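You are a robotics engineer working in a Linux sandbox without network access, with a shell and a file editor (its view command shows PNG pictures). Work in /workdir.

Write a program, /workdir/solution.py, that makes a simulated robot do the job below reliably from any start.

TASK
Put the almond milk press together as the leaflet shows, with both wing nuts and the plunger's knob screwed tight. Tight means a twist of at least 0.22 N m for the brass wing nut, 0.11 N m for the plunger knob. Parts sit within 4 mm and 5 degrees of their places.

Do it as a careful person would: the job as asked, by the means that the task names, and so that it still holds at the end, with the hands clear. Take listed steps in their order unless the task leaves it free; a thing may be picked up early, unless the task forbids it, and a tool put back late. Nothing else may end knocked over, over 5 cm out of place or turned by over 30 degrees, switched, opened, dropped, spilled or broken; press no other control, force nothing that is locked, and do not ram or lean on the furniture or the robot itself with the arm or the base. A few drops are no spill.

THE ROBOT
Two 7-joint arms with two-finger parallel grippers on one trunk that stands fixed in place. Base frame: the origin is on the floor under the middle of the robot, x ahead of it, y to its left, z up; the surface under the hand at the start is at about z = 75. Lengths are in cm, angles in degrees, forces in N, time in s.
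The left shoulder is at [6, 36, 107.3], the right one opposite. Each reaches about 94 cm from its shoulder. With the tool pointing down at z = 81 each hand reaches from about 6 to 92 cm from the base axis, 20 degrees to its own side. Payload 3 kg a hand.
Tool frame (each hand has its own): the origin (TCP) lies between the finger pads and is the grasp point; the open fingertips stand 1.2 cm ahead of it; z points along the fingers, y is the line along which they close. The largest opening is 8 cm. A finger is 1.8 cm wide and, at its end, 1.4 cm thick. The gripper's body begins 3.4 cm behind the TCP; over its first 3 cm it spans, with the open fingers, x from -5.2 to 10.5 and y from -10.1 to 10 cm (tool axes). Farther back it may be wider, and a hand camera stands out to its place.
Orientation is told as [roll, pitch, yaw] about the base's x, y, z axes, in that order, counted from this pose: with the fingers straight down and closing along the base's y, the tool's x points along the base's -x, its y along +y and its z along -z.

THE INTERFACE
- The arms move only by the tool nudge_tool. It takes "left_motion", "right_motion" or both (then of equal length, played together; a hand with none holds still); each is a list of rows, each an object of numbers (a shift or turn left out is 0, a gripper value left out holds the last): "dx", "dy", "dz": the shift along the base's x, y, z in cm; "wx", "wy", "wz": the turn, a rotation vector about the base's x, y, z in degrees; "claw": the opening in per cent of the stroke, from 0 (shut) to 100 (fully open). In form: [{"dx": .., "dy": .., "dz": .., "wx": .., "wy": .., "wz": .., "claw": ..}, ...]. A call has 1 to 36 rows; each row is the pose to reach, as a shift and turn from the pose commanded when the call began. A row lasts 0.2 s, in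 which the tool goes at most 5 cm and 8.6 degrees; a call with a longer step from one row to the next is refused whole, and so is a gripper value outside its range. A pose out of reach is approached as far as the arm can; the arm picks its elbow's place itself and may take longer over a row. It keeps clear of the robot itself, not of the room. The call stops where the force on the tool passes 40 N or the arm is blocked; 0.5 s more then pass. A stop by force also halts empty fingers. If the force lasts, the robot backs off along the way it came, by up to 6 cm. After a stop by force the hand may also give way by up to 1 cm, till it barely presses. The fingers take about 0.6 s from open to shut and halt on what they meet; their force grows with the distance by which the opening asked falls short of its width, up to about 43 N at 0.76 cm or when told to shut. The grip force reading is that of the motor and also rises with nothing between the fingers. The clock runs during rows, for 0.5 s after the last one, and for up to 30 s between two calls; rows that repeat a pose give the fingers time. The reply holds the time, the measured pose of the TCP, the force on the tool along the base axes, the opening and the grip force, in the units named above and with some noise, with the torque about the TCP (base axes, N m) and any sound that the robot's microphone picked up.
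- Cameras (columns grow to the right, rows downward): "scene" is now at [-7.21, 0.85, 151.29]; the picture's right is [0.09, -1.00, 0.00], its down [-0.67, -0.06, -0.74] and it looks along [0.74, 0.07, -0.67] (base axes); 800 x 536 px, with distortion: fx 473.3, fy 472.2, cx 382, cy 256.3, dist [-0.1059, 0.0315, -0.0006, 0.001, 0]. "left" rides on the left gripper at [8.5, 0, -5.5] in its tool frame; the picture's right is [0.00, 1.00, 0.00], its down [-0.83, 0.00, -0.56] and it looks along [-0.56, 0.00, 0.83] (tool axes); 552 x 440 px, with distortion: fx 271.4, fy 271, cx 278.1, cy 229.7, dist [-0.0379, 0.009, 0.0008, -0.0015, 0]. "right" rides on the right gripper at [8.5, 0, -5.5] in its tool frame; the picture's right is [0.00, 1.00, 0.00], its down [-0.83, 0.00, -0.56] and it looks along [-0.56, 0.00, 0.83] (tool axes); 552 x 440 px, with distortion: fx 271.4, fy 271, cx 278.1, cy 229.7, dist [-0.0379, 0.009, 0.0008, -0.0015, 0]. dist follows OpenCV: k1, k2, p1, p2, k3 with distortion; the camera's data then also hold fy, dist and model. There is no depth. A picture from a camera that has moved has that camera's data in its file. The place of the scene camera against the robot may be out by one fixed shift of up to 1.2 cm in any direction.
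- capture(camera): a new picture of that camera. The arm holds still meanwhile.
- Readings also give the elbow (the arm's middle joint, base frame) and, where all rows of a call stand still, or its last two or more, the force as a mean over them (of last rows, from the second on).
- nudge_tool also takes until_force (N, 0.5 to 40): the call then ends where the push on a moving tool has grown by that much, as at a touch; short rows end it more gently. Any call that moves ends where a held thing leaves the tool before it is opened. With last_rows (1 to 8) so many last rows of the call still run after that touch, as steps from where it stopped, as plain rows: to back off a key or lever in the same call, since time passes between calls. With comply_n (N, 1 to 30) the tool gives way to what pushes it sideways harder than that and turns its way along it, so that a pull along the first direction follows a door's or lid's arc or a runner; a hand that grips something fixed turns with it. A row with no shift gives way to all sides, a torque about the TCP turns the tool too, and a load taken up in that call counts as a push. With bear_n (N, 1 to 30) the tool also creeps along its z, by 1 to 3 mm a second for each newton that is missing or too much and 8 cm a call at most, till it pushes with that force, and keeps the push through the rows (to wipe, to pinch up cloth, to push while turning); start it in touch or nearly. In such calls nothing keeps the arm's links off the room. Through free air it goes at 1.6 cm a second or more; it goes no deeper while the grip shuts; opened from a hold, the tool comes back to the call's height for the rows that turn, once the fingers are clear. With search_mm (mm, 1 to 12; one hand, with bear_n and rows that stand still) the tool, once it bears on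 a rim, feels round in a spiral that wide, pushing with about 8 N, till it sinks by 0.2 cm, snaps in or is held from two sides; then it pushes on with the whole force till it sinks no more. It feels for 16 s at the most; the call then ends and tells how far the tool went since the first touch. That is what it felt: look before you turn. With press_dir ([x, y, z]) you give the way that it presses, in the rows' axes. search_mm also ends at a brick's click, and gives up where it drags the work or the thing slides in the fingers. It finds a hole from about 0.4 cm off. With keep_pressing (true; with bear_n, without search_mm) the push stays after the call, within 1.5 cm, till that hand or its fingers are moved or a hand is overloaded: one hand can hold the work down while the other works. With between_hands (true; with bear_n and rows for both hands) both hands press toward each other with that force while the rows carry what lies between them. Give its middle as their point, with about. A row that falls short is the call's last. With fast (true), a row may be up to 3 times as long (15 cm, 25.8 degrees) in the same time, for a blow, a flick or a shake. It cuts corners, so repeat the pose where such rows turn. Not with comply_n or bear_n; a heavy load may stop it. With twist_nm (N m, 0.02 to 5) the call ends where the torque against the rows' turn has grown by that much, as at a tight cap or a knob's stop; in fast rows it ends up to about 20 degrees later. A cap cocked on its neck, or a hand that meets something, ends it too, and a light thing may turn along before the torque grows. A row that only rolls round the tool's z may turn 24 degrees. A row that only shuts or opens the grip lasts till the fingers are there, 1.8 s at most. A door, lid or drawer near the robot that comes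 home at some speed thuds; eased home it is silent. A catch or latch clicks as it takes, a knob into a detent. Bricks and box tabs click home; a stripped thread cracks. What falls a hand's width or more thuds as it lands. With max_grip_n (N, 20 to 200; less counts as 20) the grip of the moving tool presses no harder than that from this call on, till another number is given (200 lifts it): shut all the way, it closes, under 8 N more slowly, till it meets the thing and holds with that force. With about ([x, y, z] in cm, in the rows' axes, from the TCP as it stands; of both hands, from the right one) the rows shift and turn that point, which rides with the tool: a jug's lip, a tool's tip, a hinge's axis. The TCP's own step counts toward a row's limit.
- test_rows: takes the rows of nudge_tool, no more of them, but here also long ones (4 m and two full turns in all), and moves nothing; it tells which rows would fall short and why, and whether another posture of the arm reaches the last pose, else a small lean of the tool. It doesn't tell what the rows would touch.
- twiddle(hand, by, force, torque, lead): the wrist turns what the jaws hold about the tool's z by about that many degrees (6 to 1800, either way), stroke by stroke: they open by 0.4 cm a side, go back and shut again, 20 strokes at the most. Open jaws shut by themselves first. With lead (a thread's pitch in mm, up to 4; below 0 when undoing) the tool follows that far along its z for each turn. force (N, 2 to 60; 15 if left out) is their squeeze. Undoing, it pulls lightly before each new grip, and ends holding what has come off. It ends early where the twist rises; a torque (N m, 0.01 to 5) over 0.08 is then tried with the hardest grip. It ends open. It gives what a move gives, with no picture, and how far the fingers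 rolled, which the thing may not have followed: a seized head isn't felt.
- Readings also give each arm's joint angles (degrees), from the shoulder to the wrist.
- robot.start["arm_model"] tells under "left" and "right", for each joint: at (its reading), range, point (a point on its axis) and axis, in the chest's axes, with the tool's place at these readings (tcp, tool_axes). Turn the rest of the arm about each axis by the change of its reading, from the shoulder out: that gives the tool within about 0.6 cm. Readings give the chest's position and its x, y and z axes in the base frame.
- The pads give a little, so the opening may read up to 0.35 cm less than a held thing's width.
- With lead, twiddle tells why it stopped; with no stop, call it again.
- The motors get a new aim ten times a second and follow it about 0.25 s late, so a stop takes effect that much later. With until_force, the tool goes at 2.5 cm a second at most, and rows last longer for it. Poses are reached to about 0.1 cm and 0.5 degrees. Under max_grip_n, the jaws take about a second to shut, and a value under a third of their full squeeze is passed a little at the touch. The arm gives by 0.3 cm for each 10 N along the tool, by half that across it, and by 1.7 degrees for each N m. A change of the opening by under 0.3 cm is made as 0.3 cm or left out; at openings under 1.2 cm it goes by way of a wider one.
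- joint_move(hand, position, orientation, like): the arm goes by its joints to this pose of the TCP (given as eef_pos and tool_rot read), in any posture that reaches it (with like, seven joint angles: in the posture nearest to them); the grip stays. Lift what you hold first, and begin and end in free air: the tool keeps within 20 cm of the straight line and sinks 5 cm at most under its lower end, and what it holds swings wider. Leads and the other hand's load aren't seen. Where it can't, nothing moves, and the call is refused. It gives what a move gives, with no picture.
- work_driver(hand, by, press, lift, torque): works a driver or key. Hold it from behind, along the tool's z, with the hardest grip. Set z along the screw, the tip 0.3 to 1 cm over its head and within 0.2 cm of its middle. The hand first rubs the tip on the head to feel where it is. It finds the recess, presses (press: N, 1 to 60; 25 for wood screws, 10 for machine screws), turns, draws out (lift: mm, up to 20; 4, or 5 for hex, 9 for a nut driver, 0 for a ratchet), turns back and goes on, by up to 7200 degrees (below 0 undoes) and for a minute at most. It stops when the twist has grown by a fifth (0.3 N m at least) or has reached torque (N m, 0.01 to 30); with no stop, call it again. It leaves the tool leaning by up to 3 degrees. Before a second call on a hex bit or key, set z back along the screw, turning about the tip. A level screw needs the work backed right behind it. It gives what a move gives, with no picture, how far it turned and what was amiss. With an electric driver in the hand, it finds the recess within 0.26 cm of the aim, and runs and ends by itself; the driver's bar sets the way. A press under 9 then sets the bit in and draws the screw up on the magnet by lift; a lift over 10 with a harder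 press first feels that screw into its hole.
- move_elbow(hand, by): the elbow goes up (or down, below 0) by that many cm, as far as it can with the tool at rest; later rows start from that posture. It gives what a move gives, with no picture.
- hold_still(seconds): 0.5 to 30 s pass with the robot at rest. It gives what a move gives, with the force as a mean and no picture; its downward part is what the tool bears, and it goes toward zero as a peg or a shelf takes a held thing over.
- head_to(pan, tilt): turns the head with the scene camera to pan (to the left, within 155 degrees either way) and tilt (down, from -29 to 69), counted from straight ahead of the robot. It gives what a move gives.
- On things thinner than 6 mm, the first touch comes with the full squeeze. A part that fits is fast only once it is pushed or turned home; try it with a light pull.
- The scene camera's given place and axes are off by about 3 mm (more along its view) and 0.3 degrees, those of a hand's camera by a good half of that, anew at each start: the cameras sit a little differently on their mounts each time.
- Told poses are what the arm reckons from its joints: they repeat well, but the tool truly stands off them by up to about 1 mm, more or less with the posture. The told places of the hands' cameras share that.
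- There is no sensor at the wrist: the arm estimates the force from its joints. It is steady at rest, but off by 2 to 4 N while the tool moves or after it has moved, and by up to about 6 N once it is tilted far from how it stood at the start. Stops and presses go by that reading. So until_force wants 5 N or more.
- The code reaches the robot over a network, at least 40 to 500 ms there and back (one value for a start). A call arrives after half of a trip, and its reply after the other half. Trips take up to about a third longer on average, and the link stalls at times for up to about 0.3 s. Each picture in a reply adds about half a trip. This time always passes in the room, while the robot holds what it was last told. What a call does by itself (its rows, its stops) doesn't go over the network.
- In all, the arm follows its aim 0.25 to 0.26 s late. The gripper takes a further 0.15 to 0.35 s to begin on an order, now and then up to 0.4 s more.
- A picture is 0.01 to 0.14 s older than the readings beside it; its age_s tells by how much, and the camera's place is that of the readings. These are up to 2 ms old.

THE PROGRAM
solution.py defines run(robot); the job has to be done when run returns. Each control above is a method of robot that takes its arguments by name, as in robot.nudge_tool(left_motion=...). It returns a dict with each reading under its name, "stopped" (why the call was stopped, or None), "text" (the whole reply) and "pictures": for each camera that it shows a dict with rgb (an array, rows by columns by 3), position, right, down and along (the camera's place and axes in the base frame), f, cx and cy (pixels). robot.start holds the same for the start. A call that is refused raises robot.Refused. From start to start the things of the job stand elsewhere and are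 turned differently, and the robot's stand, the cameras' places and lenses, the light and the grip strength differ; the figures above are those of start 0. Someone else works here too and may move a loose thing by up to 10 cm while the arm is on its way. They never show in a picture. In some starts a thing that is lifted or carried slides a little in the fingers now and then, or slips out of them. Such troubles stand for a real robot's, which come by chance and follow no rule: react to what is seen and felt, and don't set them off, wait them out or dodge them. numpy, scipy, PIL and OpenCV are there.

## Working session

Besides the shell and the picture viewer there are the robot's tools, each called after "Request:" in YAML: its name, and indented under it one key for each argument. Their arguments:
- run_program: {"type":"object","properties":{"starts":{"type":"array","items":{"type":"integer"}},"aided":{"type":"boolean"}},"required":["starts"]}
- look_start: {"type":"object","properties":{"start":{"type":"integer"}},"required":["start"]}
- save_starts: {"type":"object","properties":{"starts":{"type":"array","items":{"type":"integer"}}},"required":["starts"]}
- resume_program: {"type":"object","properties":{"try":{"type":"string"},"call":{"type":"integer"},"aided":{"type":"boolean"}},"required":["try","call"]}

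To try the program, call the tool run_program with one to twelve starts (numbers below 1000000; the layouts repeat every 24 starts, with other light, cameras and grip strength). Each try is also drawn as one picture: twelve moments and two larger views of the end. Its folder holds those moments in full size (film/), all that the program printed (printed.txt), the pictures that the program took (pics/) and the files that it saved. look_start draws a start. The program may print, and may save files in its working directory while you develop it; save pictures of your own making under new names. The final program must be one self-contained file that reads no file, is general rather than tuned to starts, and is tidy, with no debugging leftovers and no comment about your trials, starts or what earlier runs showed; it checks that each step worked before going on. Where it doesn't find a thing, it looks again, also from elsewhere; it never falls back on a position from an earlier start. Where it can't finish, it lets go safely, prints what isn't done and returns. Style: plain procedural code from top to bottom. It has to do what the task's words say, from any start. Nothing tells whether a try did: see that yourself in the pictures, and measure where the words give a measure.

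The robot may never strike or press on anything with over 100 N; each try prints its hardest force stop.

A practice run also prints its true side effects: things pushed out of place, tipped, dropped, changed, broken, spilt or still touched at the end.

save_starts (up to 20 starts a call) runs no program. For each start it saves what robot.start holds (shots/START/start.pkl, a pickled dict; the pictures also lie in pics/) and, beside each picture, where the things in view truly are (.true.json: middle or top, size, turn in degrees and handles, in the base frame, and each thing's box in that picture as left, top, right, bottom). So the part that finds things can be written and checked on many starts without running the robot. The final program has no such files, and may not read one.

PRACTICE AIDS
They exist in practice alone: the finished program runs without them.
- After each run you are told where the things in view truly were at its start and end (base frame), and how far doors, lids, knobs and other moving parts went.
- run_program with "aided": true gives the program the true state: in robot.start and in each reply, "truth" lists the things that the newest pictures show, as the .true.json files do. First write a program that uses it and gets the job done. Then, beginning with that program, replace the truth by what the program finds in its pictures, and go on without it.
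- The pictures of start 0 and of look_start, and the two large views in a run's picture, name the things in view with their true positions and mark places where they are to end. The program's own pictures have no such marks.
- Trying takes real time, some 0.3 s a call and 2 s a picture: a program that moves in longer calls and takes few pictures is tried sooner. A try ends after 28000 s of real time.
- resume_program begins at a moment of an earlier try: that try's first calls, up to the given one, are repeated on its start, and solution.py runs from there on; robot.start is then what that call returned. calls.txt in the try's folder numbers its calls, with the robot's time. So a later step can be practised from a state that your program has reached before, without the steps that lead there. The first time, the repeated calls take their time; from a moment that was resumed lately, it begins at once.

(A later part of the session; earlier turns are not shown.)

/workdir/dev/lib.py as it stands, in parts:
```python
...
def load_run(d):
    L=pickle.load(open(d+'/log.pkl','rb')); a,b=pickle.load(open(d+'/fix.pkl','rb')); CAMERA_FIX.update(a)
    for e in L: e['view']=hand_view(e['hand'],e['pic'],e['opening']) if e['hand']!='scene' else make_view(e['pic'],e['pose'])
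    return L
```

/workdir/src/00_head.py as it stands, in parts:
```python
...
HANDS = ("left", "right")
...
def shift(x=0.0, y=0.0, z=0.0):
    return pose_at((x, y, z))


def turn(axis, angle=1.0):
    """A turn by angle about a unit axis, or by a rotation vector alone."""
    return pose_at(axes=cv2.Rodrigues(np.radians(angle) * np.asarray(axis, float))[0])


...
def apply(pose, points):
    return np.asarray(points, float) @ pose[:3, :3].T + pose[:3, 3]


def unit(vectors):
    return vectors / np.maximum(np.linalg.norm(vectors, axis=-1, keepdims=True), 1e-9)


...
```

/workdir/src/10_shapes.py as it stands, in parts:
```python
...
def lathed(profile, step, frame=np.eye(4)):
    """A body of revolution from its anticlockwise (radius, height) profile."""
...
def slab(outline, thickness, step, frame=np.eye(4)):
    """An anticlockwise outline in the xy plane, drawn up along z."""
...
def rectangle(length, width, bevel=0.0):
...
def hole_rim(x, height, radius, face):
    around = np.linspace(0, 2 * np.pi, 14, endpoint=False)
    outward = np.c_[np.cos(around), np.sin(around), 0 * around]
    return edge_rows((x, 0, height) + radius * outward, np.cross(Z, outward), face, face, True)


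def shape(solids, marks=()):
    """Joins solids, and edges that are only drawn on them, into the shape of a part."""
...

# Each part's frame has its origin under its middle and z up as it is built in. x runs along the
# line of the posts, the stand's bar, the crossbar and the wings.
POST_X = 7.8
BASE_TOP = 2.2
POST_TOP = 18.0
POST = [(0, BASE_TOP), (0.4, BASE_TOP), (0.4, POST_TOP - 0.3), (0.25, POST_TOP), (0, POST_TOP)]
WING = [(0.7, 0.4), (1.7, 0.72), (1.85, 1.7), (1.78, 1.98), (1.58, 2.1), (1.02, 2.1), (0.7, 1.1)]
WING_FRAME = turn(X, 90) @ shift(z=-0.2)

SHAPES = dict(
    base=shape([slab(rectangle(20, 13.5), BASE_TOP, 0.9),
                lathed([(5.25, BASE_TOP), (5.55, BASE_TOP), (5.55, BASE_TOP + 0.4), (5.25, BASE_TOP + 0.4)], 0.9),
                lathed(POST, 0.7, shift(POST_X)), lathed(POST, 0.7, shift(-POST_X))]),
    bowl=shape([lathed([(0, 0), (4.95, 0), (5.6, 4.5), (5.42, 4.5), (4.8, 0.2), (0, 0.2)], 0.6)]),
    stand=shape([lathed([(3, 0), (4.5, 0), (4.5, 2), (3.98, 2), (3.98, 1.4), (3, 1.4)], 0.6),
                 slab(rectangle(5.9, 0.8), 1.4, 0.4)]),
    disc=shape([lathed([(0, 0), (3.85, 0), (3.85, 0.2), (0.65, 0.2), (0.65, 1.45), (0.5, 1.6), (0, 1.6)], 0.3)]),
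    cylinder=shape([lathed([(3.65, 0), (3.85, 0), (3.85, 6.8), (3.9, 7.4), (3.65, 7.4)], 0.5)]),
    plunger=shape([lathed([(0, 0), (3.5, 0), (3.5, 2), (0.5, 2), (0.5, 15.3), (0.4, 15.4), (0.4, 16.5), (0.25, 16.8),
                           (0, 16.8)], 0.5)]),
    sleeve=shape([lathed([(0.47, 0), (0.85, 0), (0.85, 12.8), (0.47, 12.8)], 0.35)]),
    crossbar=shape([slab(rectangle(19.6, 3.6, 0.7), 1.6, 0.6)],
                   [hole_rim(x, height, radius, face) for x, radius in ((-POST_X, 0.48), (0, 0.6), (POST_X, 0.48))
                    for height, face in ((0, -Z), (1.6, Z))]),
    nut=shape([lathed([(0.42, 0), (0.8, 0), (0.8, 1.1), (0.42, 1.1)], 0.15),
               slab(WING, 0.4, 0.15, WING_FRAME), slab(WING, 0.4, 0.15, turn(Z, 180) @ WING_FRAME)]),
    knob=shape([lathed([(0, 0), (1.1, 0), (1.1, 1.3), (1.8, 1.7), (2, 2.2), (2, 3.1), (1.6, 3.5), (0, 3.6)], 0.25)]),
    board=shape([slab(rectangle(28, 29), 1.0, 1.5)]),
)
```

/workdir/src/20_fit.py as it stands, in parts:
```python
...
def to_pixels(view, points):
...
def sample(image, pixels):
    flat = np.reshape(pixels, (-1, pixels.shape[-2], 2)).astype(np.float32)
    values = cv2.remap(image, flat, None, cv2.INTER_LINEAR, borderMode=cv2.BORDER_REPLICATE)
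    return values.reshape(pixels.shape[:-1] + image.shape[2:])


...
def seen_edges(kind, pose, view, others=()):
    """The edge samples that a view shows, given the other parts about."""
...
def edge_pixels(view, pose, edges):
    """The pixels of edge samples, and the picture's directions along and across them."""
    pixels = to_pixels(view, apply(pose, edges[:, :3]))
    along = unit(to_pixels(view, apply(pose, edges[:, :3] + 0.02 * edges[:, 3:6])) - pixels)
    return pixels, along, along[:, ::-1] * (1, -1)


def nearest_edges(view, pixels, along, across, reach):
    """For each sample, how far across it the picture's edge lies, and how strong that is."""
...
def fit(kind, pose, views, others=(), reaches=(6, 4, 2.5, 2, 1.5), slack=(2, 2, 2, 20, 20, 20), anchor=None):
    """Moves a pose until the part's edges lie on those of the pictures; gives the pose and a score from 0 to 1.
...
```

View /workdir/pics/a.png

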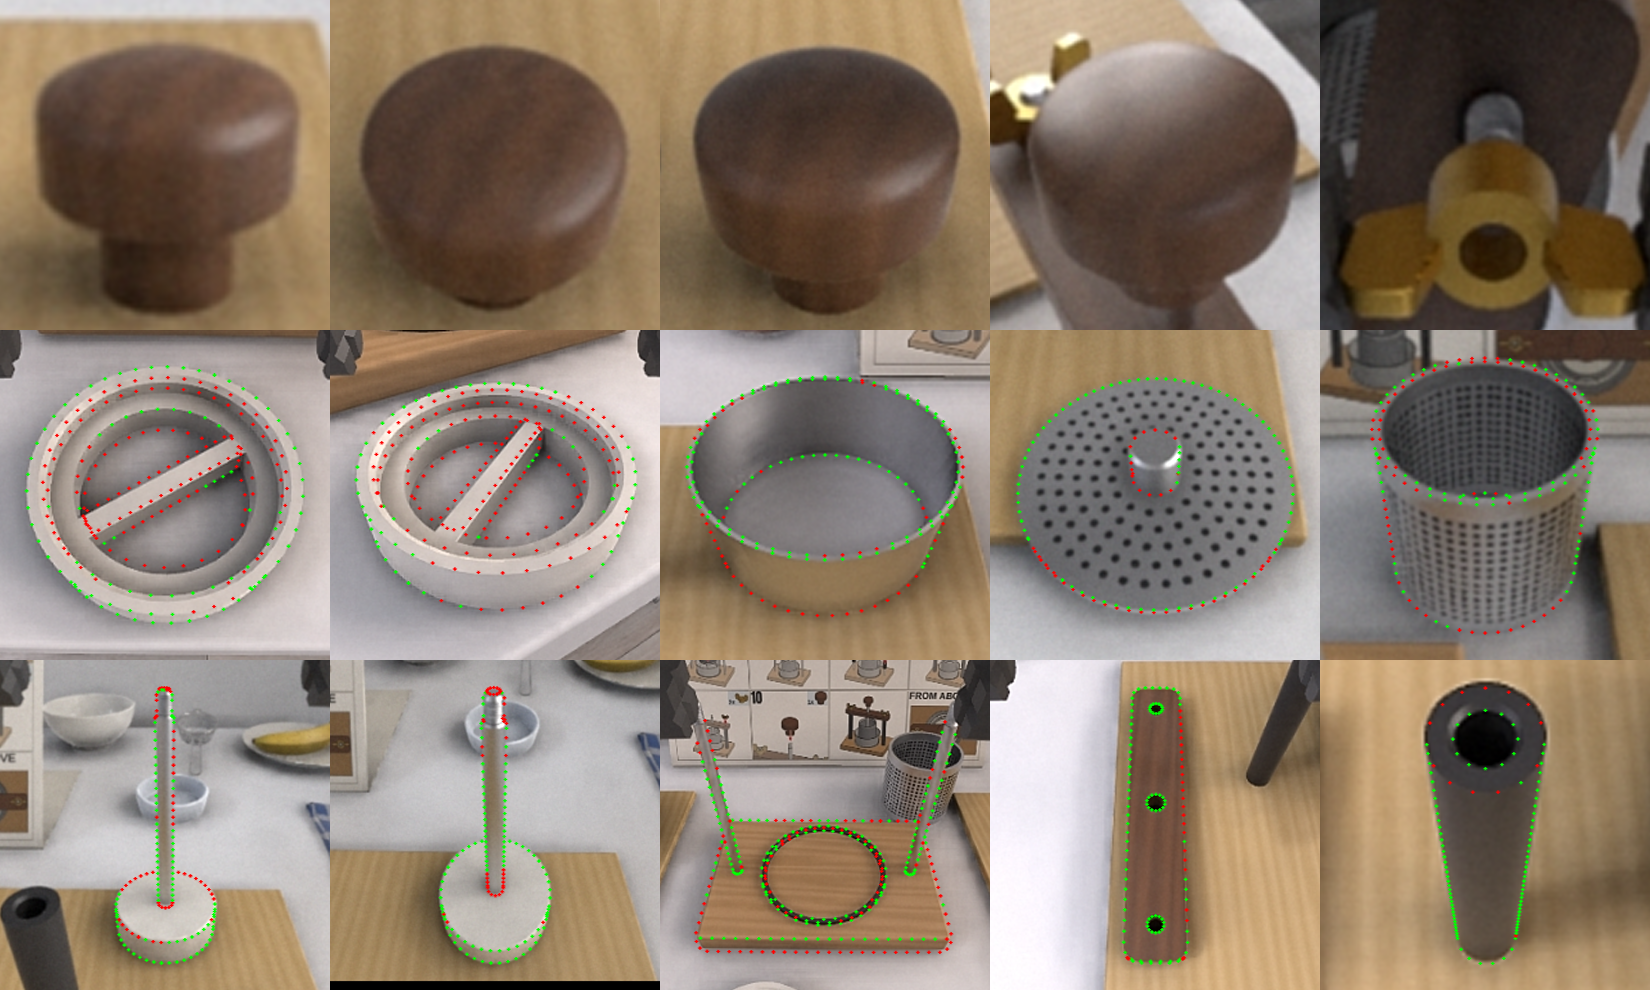

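```bash
cd /workdir/dev; python3 - <<'E'
s=open('../src/10_shapes.py').read()
s=s.replace("knob=shape([lathed([(0, 0), (1.1, 0), (1.1, 1.3), (1.8, 1.7), (2, 2.2), (2, 3.1), (1.6, 3.5), (0, 3.6)], 0.25)]),",
"knob=shape([lathed([(0, 0), (1.05, 0), (1.05, 1.3), (2, 1.7), (2, 3), (1.75, 3.3), (1, 3.53), (0, 3.6)], 0.25)]),")
s=s.replace("(4.5, 2), (3.98, 2), (3.98, 1.4), (3, 1.4)], 0.6),\n                 slab(rectangle(5.9, 0.8), 1.4, 0.4)","(4.5, 2), (4.1, 2), (3.95, 1.2), (3, 1.2)], 0.6),\n                 slab(rectangle(5.9, 0.8), 1.2, 0.4)")
open('../src/10_shapes.py','w').write(s)
E
cat >> lib.py <<'E'
NAMES={'press base':'base','milk bowl':'bowl','white sieve stand':'stand','sieve disc':'disc','perforated cylinder':'cylinder','plunger':'plunger','walnut crossbar':'crossbar','black spacer sleeve':'sleeve','plunger knob':'knob','brass wing nut':'nut','drying board':'board','press leaflet':'leaflet'}
def truths(L):
    out=[]
    for e in L:
        for t in e['truth'] or []:
            if t['name'] in NAMES and not any(o['name']==t['name'] and np.linalg.norm(np.subtract(o['centre'],t['centre']))<1.5 for o in out): out.append(dict(t,kind=NAMES[t['name']]))
    return out
def flat_pose(t): return shift(t['centre'][0],t['centre'][1],t['foot_top_z'][0])@turn(Z,t['yaw'])
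E
cat > t4.py <<'E'
from lib import *
data={}
for d in sorted(glob.glob('../runs/016*'))+['../runs/008_start6','../runs/014_start6']:
    L=load_run(d)
    if '016' in d: T=truths(L)
    else: T=truths(load_run('../runs/008_start6')[:1]); L=[e for e in L if e['tag'].endswith(('pre',' at'))]
    for t in T:
        if t['tilt'] or t['kind'] in('nut','leaflet'): continue
        p=flat_pose(t)
        for e in L:
            v=e['view']
            if '016' not in d and not e['tag'].startswith(t['kind']): continue
            if np.linalg.norm(v['pose'][:3,3]-p[:3,3])>48: continue
            if len(seen_edges(t['kind'],p,v))<.9*len(seen_edges(t['kind'],p,dict(v,free=np.ones((2000,2000),np.float32)))) : continue
            data.setdefault(t['kind'],[]).append((v,p))
for k in sys.argv[1:]:
    G={}; offs=[]; scs=[]
    for v,p0 in data[k]:
        p,sc=fit(k,p0,[v],reaches=(3,2,1.5),slack=(.2,.2,.01,.1,.1,1)); scs.append(sc); offs.append(p[:3,3]-p0[:3,3])
        e=seen_edges(k,p,v)
        if len(e)<8: continue
        px,al,ac=edge_pixels(v,p,e); off,st=nearest_edges(v,px,al,ac,2.5)
        c=e[:,:3].copy()
        if k in('base','crossbar'): c[:,0]-=np.where((np.abs(np.abs(c[:,0])-POST_X)<.6)&(np.abs(c[:,1])<.6),np.sign(c[:,0])*POST_X,0)
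        r=np.hypot(c[:,0],c[:,1]); rad=unit(c*[1,1,0]); lev=np.abs(e[:,5])<.01
        straight=lev&((np.abs(e[:,3])>.9999)|(np.abs(e[:,4])>.9999))&(np.abs(np.sum(rad*e[:,3:6],1))>.001)
        nr=np.where(np.abs(e[:,3:4])>.9,[0,1,0],[1,0,0])*np.sign(c); rad=np.where(straight[:,None],nr,rad); r=np.where(straight,-np.sum(nr*c,1),r)
        J=np.c_[[np.sum((to_pixels(v,apply(p,e[:,:3]+.01*D))-px)*ac,1)/.01 for D in (rad,Z)]].T
        for i in range(len(e)): G.setdefault((round(r[i],2),round(e[i,2],2)) if lev[i] else ('side',round(r[i]*2)/2),[]).append(np.r_[J[i],off[i],st[i]])
    print(k,len(data[k]),'score %.2f'%np.mean(scs),'mean off',np.mean(offs,0))
    for key,g in G.items():
        g=np.array(g)
        if len(g)<150: continue
        x=np.zeros(2)
        for _ in range(12):
            w=g[:,3]/(g[:,3]+.04)/(1+((g[:,2]-g[:,:2]@x)/.7)**2)**2; A=g[:,:2]*w[:,None]; x=np.linalg.solve(A.T@g[:,:2]+np.eye(2)*50,A.T@g[:,2])
        print('   ',[float(a) if not isinstance(a,str) else a for a in key],len(g),'dr %.2f dz %.2f'%tuple(x),'strength %.3f'%np.median(g[:,3]),'inl %.2f'%np.mean(np.abs(g[:,2]-g[:,:2]@x)<.6))
E
python3 t4.py base bowl stand disc cylinder plunger sleeve crossbar knob board
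```

```text
base 24 score 0.60 mean off [-0.032 -0.016 -0.001]
    [-10.0, 2.2] 630 dr -0.02 dz -0.30 strength 0.126 inl 0.63
    [-6.75, 2.2] 1008 dr -0.03 dz -0.23 strength 0.129 inl 0.78
    [-10.0, 0.0] 182 dr -0.10 dz 0.09 strength 0.112 inl 0.59
    [-6.75, 0.0] 396 dr -0.09 dz 0.19 strength 0.117 inl 0.85
    [5.25, 2.2] 523 dr -0.14 dz -0.07 strength 0.164 inl 0.86
    [5.55, 2.2] 333 dr -0.01 dz -0.02 strength 0.165 inl 0.93
    [5.55, 2.6] 887 dr 0.03 dz -0.18 strength 0.164 inl 0.87
    [5.25, 2.6] 844 dr -0.05 dz 0.22 strength 0.166 inl 0.36
    [0.4, 2.2] 281 dr -0.02 dz -0.04 strength 0.063 inl 0.88
    ['side', 0.5] 2153 dr -0.01 dz 0.06 strength 0.087 inl 0.72
    [0.25, 18.0] 492 dr 0.05 dz -0.04 strength 0.104 inl 0.62
bowl 32 score 0.55 mean off [-0.057  0.017 -0.   ]
    [4.95, 0.0] 515 dr -0.07 dz 0.00 strength 0.026 inl 0.40
    ['side', 5.0] 240 dr -0.03 dz 0.00 strength 0.104 inl 0.48
    ['side', 5.5] 240 dr 0.02 dz -0.00 strength 0.143 inl 0.58
    [5.6, 4.5] 1849 dr 0.01 dz -0.12 strength 0.133 inl 0.58
    [5.42, 4.5] 1785 dr 0.05 dz 0.04 strength 0.126 inl 0.52
    [4.8, 0.2] 974 dr -0.03 dz 0.03 strength 0.036 inl 0.56
stand 38 score 0.63 mean off [-0.025 -0.038  0.   ]
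    [3.0, 0.0] 588 dr 0.17 dz -0.01 strength 0.099 inl 0.71
    [4.5, 0.0] 718 dr 0.02 dz 0.06 strength 0.124 inl 0.86
    ['side', 4.5] 228 dr 0.04 dz -0.00 strength 0.221 inl 0.88
    [4.5, 2.0] 1768 dr 0.05 dz -0.05 strength 0.188 inl 0.82
    [4.1, 2.0] 1585 dr -0.12 dz -0.24 strength 0.148 inl 0.62
    [3.95, 1.2] 1248 dr 0.01 dz 0.24 strength 0.138 inl 0.44
    [3.0, 1.2] 1178 dr 0.15 dz -0.06 strength 0.144 inl 0.77
    [-2.95, 1.2] 152 dr -0.04 dz -0.04 strength 0.027 inl 0.41
    [-0.4, 1.2] 1064 dr 0.02 dz -0.05 strength 0.268 inl 0.84
    [-0.4, 0.0] 483 dr -0.05 dz -0.05 strength 0.205 inl 0.67
disc 34 score 0.77 mean off [-0.052 -0.043  0.   ]
    [3.85, 0.0] 1058 dr 0.02 dz 0.09 strength 0.132 inl 0.93
    [3.85, 0.2] 2720 dr 0.04 dz -0.03 strength 0.124 inl 0.94
    [0.65, 0.2] 273 dr 0.03 dz 0.02 strength 0.074 inl 0.69
    ['side', 0.5] 274 dr 0.03 dz 0.00 strength 0.101 inl 0.63
    [0.65, 1.45] 225 dr 0.04 dz -0.00 strength 0.079 inl 0.70
cylinder 19 score 0.54 mean off [-0.032  0.015 -0.   ]
    [3.65, 0.0] 285 dr -0.07 dz -0.04 strength 0.071 inl 0.69
    [3.85, 0.0] 389 dr -0.01 dz -0.11 strength 0.040 inl 0.60
    ['side', 4.0] 568 dr 0.01 dz -0.01 strength 0.057 inl 0.67
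    [3.9, 7.4] 919 dr -0.00 dz -0.01 strength 0.135 inl 0.48
    [3.65, 7.4] 847 dr -0.08 dz -0.00 strength 0.187 inl 0.72
plunger 14 score 0.74 mean off [ 0.011 -0.043  0.   ]
    [3.5, 0.0] 250 dr 0.01 dz 0.00 strength 0.133 inl 0.94
    [3.5, 2.0] 558 dr 0.03 dz 0.10 strength 0.187 inl 0.83
    ['side', 0.5] 838 dr -0.01 dz 0.01 strength 0.104 inl 0.89
    [0.25, 16.8] 168 dr 0.03 dz -0.09 strength 0.114 inl 0.65
sleeve 80 score 0.86 mean off [-0.049 -0.03  -0.   ]
    [0.85, 0.0] 579 dr -0.01 dz 0.01 strength 0.171 inl 0.96
    ['side', 1.0] 5920 dr 0.01 dz -0.00 strength 0.172 inl 0.97
    [0.85, 12.8] 1200 dr 0.03 dz -0.03 strength 0.165 inl 0.75
    [0.47, 12.8] 960 dr -0.04 dz -0.08 strength 0.112 inl 0.70
crossbar 24 score 0.73 mean off [-0.007 -0.103 -0.   ]
    [0.48, 1.6] 672 dr -0.04 dz -0.03 strength 0.142 inl 0.82
    [0.6, 1.6] 336 dr -0.04 dz -0.05 strength 0.139 inl 0.91
    [-9.8, 1.6] 172 dr -0.02 dz -0.08 strength 0.109 inl 0.74
    [-1.8, 1.6] 1440 dr -0.01 dz -0.04 strength 0.078 inl 0.82
    [-1.8, 0.0] 570 dr -0.03 dz -0.03 strength 0.069 inl 0.72
knob 30 score 0.72 mean off [ 0.002 -0.047 -0.   ]
    [2.0, 1.7] 656 dr -0.06 dz -0.06 strength 0.133 inl 0.73
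    ['side', 2.0] 310 dr -0.02 dz -0.05 strength 0.144 inl 0.82
    [2.0, 3.0] 779 dr -0.04 dz -0.01 strength 0.154 inl 0.81
board 41 score 0.59 mean off [-0.019 -0.022 -0.   ]
    [-14.0, 0.0] 180 dr -0.03 dz 0.01 strength 0.121 inl 0.86
    [-14.0, 1.0] 1464 dr -0.00 dz -0.11 strength 0.122 inl 0.59
    [-14.5, 1.0] 1458 dr -0.01 dz -0.25 strength 0.131 inl 0.62
    [-14.5, 0.0] 594 dr -0.02 dz 0.04 strength 0.137 inl 0.72
```

```bash
cd /workdir/dev; python3 - <<'E'
s=open('../src/10_shapes.py').read()
a=s.index('# Each part\'s frame')
s=s[:a]+'''# Each part's frame has its origin under its middle and z up as it is built in. x runs along the
# line of the posts, the stand's bar, the crossbar and the wings.
POST_X = 7.8
BASE_TOP = 2.2
POST_TOP = 18.0
BOARD_TOP = 1.0
POST = [(0, BASE_TOP), (0.4, BASE_TOP), (0.4, POST_TOP - 0.3), (0.28, POST_TOP), (0, POST_TOP)]
RING = [(5.36 + 0.21 * np.cos(angle), BASE_TOP + 0.1 + 0.21 * np.sin(angle)) for angle in np.arange(8) * np.pi / 4]
WING = [(0.7, 0.38), (1.68, 0.7), (1.85, 1.65), (1.78, 1.95), (1.58, 2.1), (1.02, 2.1), (0.7, 1.1)]
WING_FRAME = turn(X, 90) @ shift(z=-0.19)

SHAPES = dict(
    base=shape([slab(rectangle(19.9, 13.4), 1.85, 0.9, shift(z=0.12)), lathed(RING, 0.7),
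                lathed(POST, 0.7, shift(POST_X)), lathed(POST, 0.7, shift(-POST_X))]),
    bowl=shape([lathed([(0, 0), (4.9, 0), (5.62, 4.4), (5.44, 4.5), (4.78, 0.22), (0, 0.22)], 0.6)]),
    stand=shape([lathed([(3.15, 0), (4.53, 0), (4.53, 1.97), (4.2, 2), (3.98, 1.76), (3.98, 1.2), (3.15, 1.16)], 0.6),
                 slab(rectangle(6.25, 0.8), 1.16, 0.4)]),
    disc=shape([lathed([(0, 0), (3.87, 0.04), (3.88, 0.18), (0.67, 0.2), (0.67, 1.45), (0.5, 1.6), (0, 1.6)], 0.3)]),
    cylinder=shape([lathed([(3.58, 0), (3.85, 0), (3.85, 6.8), (3.9, 7.4), (3.58, 7.4)], 0.5)]),
    plunger=shape([lathed([(0, 0), (3.51, 0), (3.52, 2.1), (0.5, 2.1), (0.5, 15.1), (0.4, 15.2), (0.4, 16.5),
                           (0.28, 16.75), (0, 16.75)], 0.5)]),
    sleeve=shape([lathed([(0.44, 0), (0.85, 0), (0.86, 12.8), (0.44, 12.75)], 0.35)]),
    crossbar=shape([slab(rectangle(19.6, 3.58, 0.7), 1.56, 0.6)],
                   [hole_rim(x, height, radius, face) for x, radius in ((-POST_X, 0.45), (0, 0.56), (POST_X, 0.45))
                    for height, face in ((0, -Z), (1.56, Z))]),
    nut=shape([lathed([(0.42, 0), (0.8, 0), (0.8, 1.1), (0.42, 1.1)], 0.15),
               slab(WING, 0.38, 0.15, WING_FRAME), slab(WING, 0.38, 0.15, turn(Z, 180) @ WING_FRAME)]),
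    knob=shape([lathed([(0, 0), (1.05, 0), (1.05, 1.3), (1.95, 1.65), (1.97, 3), (1.75, 3.3), (1, 3.53), (0, 3.6)], 0.25)]),
    board=shape([slab(rectangle(28, 29), 0.85, 1.0)]),
)
'''
open('../src/10_shapes.py','w').write(s)
E
cat > t5.py <<'E'
from lib import *
out={}
for d in sorted(glob.glob('../runs/016*')):
    L=load_run(d); T=truths(L); line=[]
    for h in HANDS:
        W=[]
        for e in L:
            if e['hand']!=h: continue
            v=e['view']; rgb=cv2.GaussianBlur(v['rgb'].astype(np.float32),(0,0),1)
            flat=rgb[::4,::4].reshape(-1,3)+1; w=np.ones(3)
            for tol in (.3,.15,.08):
                c=flat/w; sat=np.log(c.max(1)/c.min(1)); g=flat[(sat<tol)&(flat[:,1]>np.percentile(flat[:,1],40))&(flat.max(1)<250)]; w=np.median(g/g[:,1:2],0)
            lum=np.percentile(flat[:,1],75); W.append(np.r_[w[[0,2]],lum])
            for t in T:
                k=t['kind']; pts=dict(base=[(0,0,2),(3,2,2),(8,5,2)],board=[(12,12,1),(-12,12,1),(12,-12,1),(-12,-12,1)],crossbar=[(4,0,1.6),(-4,0,1.6)],knob=[(0,0,3)],sleeve=[(0,0,4),(0,0,9)],nut=[(0,0,1)],bowl=[(0,0,4)],disc=[(2,0,0)],stand=[(0,0,1.2)],plunger=[(2,0,2)],cylinder=[(0,0,4)]).get(k)
                if pts is None: continue
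                P=apply(flat_pose(t),pts) if k!='nut' else np.array([t['centre']])
                if k=='knob': P=np.array([t['centre']])
                px=to_pixels(v,P); ok=sample(v['free'],px)>.99
                for c in sample(rgb,px)[ok]:
                    c=(c+1)/w; out.setdefault(k,[]).append([np.log(c[0]/c[1]),np.log(c[1]/c[2]),np.log(c[1]/lum)])
        W=np.array(W); line.append(str(W.mean(0).round(2))+str(W.std(0).round(2)))
    print(d[-8:],*line)
for k,o in out.items():
    o=np.array(o); print(k,len(o),*[n+str(np.percentile(o[:,i],[5,20,50,80,95]).round(2)) for i,n in enumerate(('rg','gb','lum'))])
E
python3 t5.py
```

```text
6_start0 [  1.01   1.03 164.61][ 0.    0.01 13.02] [  1.03   1.01 155.78][0.   0.   8.68]
_start11 [  1.01   1.01 140.02][0.   0.01 9.91] [  1.01   0.99 151.  ][0.   0.   8.35]
_start14 [  1.02   1.01 121.8 ][0.01 0.01 7.02] [  1.05   0.97 152.12][0.01 0.01 7.63]
_start16 [  1.12   0.99 190.49][0.   0.01 7.1 ] [  1.03   1.01 168.78][0.   0.   5.86]
_start17 [  0.98   1.06 160.23][0.   0.01 8.82] [  0.97   1.05 163.56][ 0.    0.   10.78]
_start18 [  1.21   0.92 163.24][0.   0.01 5.8 ] [  1.08   0.98 154.53][0.   0.   6.69]
6_start2 [  1.02   1.02 176.98][ 0.    0.01 10.66] [  1.05   1.02 174.54][0.   0.   7.84]
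_start21 [  0.99   1.07 173.29][0.   0.01 6.72] [  1.04   1.04 136.89][0.   0.   1.33]
6_start3 [  0.97   1.06 165.52][0.   0.   7.33] [  1.     1.07 178.55][0.   0.   7.73]
6_start4 [  1.04   0.96 145.02][0.01 0.01 3.46] [  0.99   0.98 176.37][ 0.    0.   10.27]
6_start7 [  1.09   0.99 180.43][0.   0.01 3.48] [  1.03   1.02 140.78][ 0.    0.   13.63]
6_start8 [  1.03   0.99 136.7 ][0.   0.01 9.86] [  1.02   0.98 169.25][ 0.    0.   17.01]
base 285 rg[0.18 0.22 0.24 0.25 0.25] gb[0.23 0.31 0.35 0.36 0.38] lum[-0.58 -0.48 -0.4  -0.35 -0.26]
bowl 84 rg[-0.02 -0.01 -0.    0.01  0.02] gb[-0.04 -0.02 -0.01  0.    0.01] lum[-1.01 -0.78 -0.57 -0.42 -0.28]
stand 68 rg[-0.    0.01  0.02  0.02  0.03] gb[0.01 0.03 0.04 0.05 0.06] lum[-0.09 -0.01  0.05  0.12  0.19]
cylinder 71 rg[0.01 0.05 0.1  0.18 0.27] gb[-0.01  0.05  0.14  0.32  0.55] lum[-2.31 -1.54 -0.68 -0.47 -0.34]
plunger 54 rg[0.   0.01 0.02 0.02 0.02] gb[0.01 0.03 0.04 0.04 0.05] lum[-0.33 -0.13 -0.04  0.09  0.17]
crossbar 118 rg[0.2  0.26 0.29 0.31 0.33] gb[0.1  0.18 0.22 0.24 0.27] lum[-1.05 -1.   -0.91 -0.8  -0.68]
sleeve 244 rg[0.03 0.06 0.09 0.12 0.15] gb[0.02 0.05 0.09 0.15 0.21] lum[-1.63 -1.54 -1.4  -1.2  -0.98]
nut 130 rg[0.06 0.17 0.22 0.27 0.44] gb[0.12 0.48 0.75 0.93 1.55] lum[-1.44 -1.06 -0.59 -0.39  0.11]
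board 521 rg[-0.01  0.03  0.16  0.17  0.19] gb[-0.02  0.04  0.32  0.36  0.39] lum[-0.86 -0.49 -0.27 -0.13  0.02]
disc 65 rg[-0.02 -0.    0.    0.01  0.01] gb[-0.02 -0.01 -0.    0.01  0.02] lum[-0.55 -0.5  -0.32 -0.    0.28]
knob 49 rg[0.27 0.29 0.3  0.33 0.37] gb[0.18 0.21 0.22 0.27 0.31] lum[-1.25 -1.08 -0.96 -0.88 -0.78]
```

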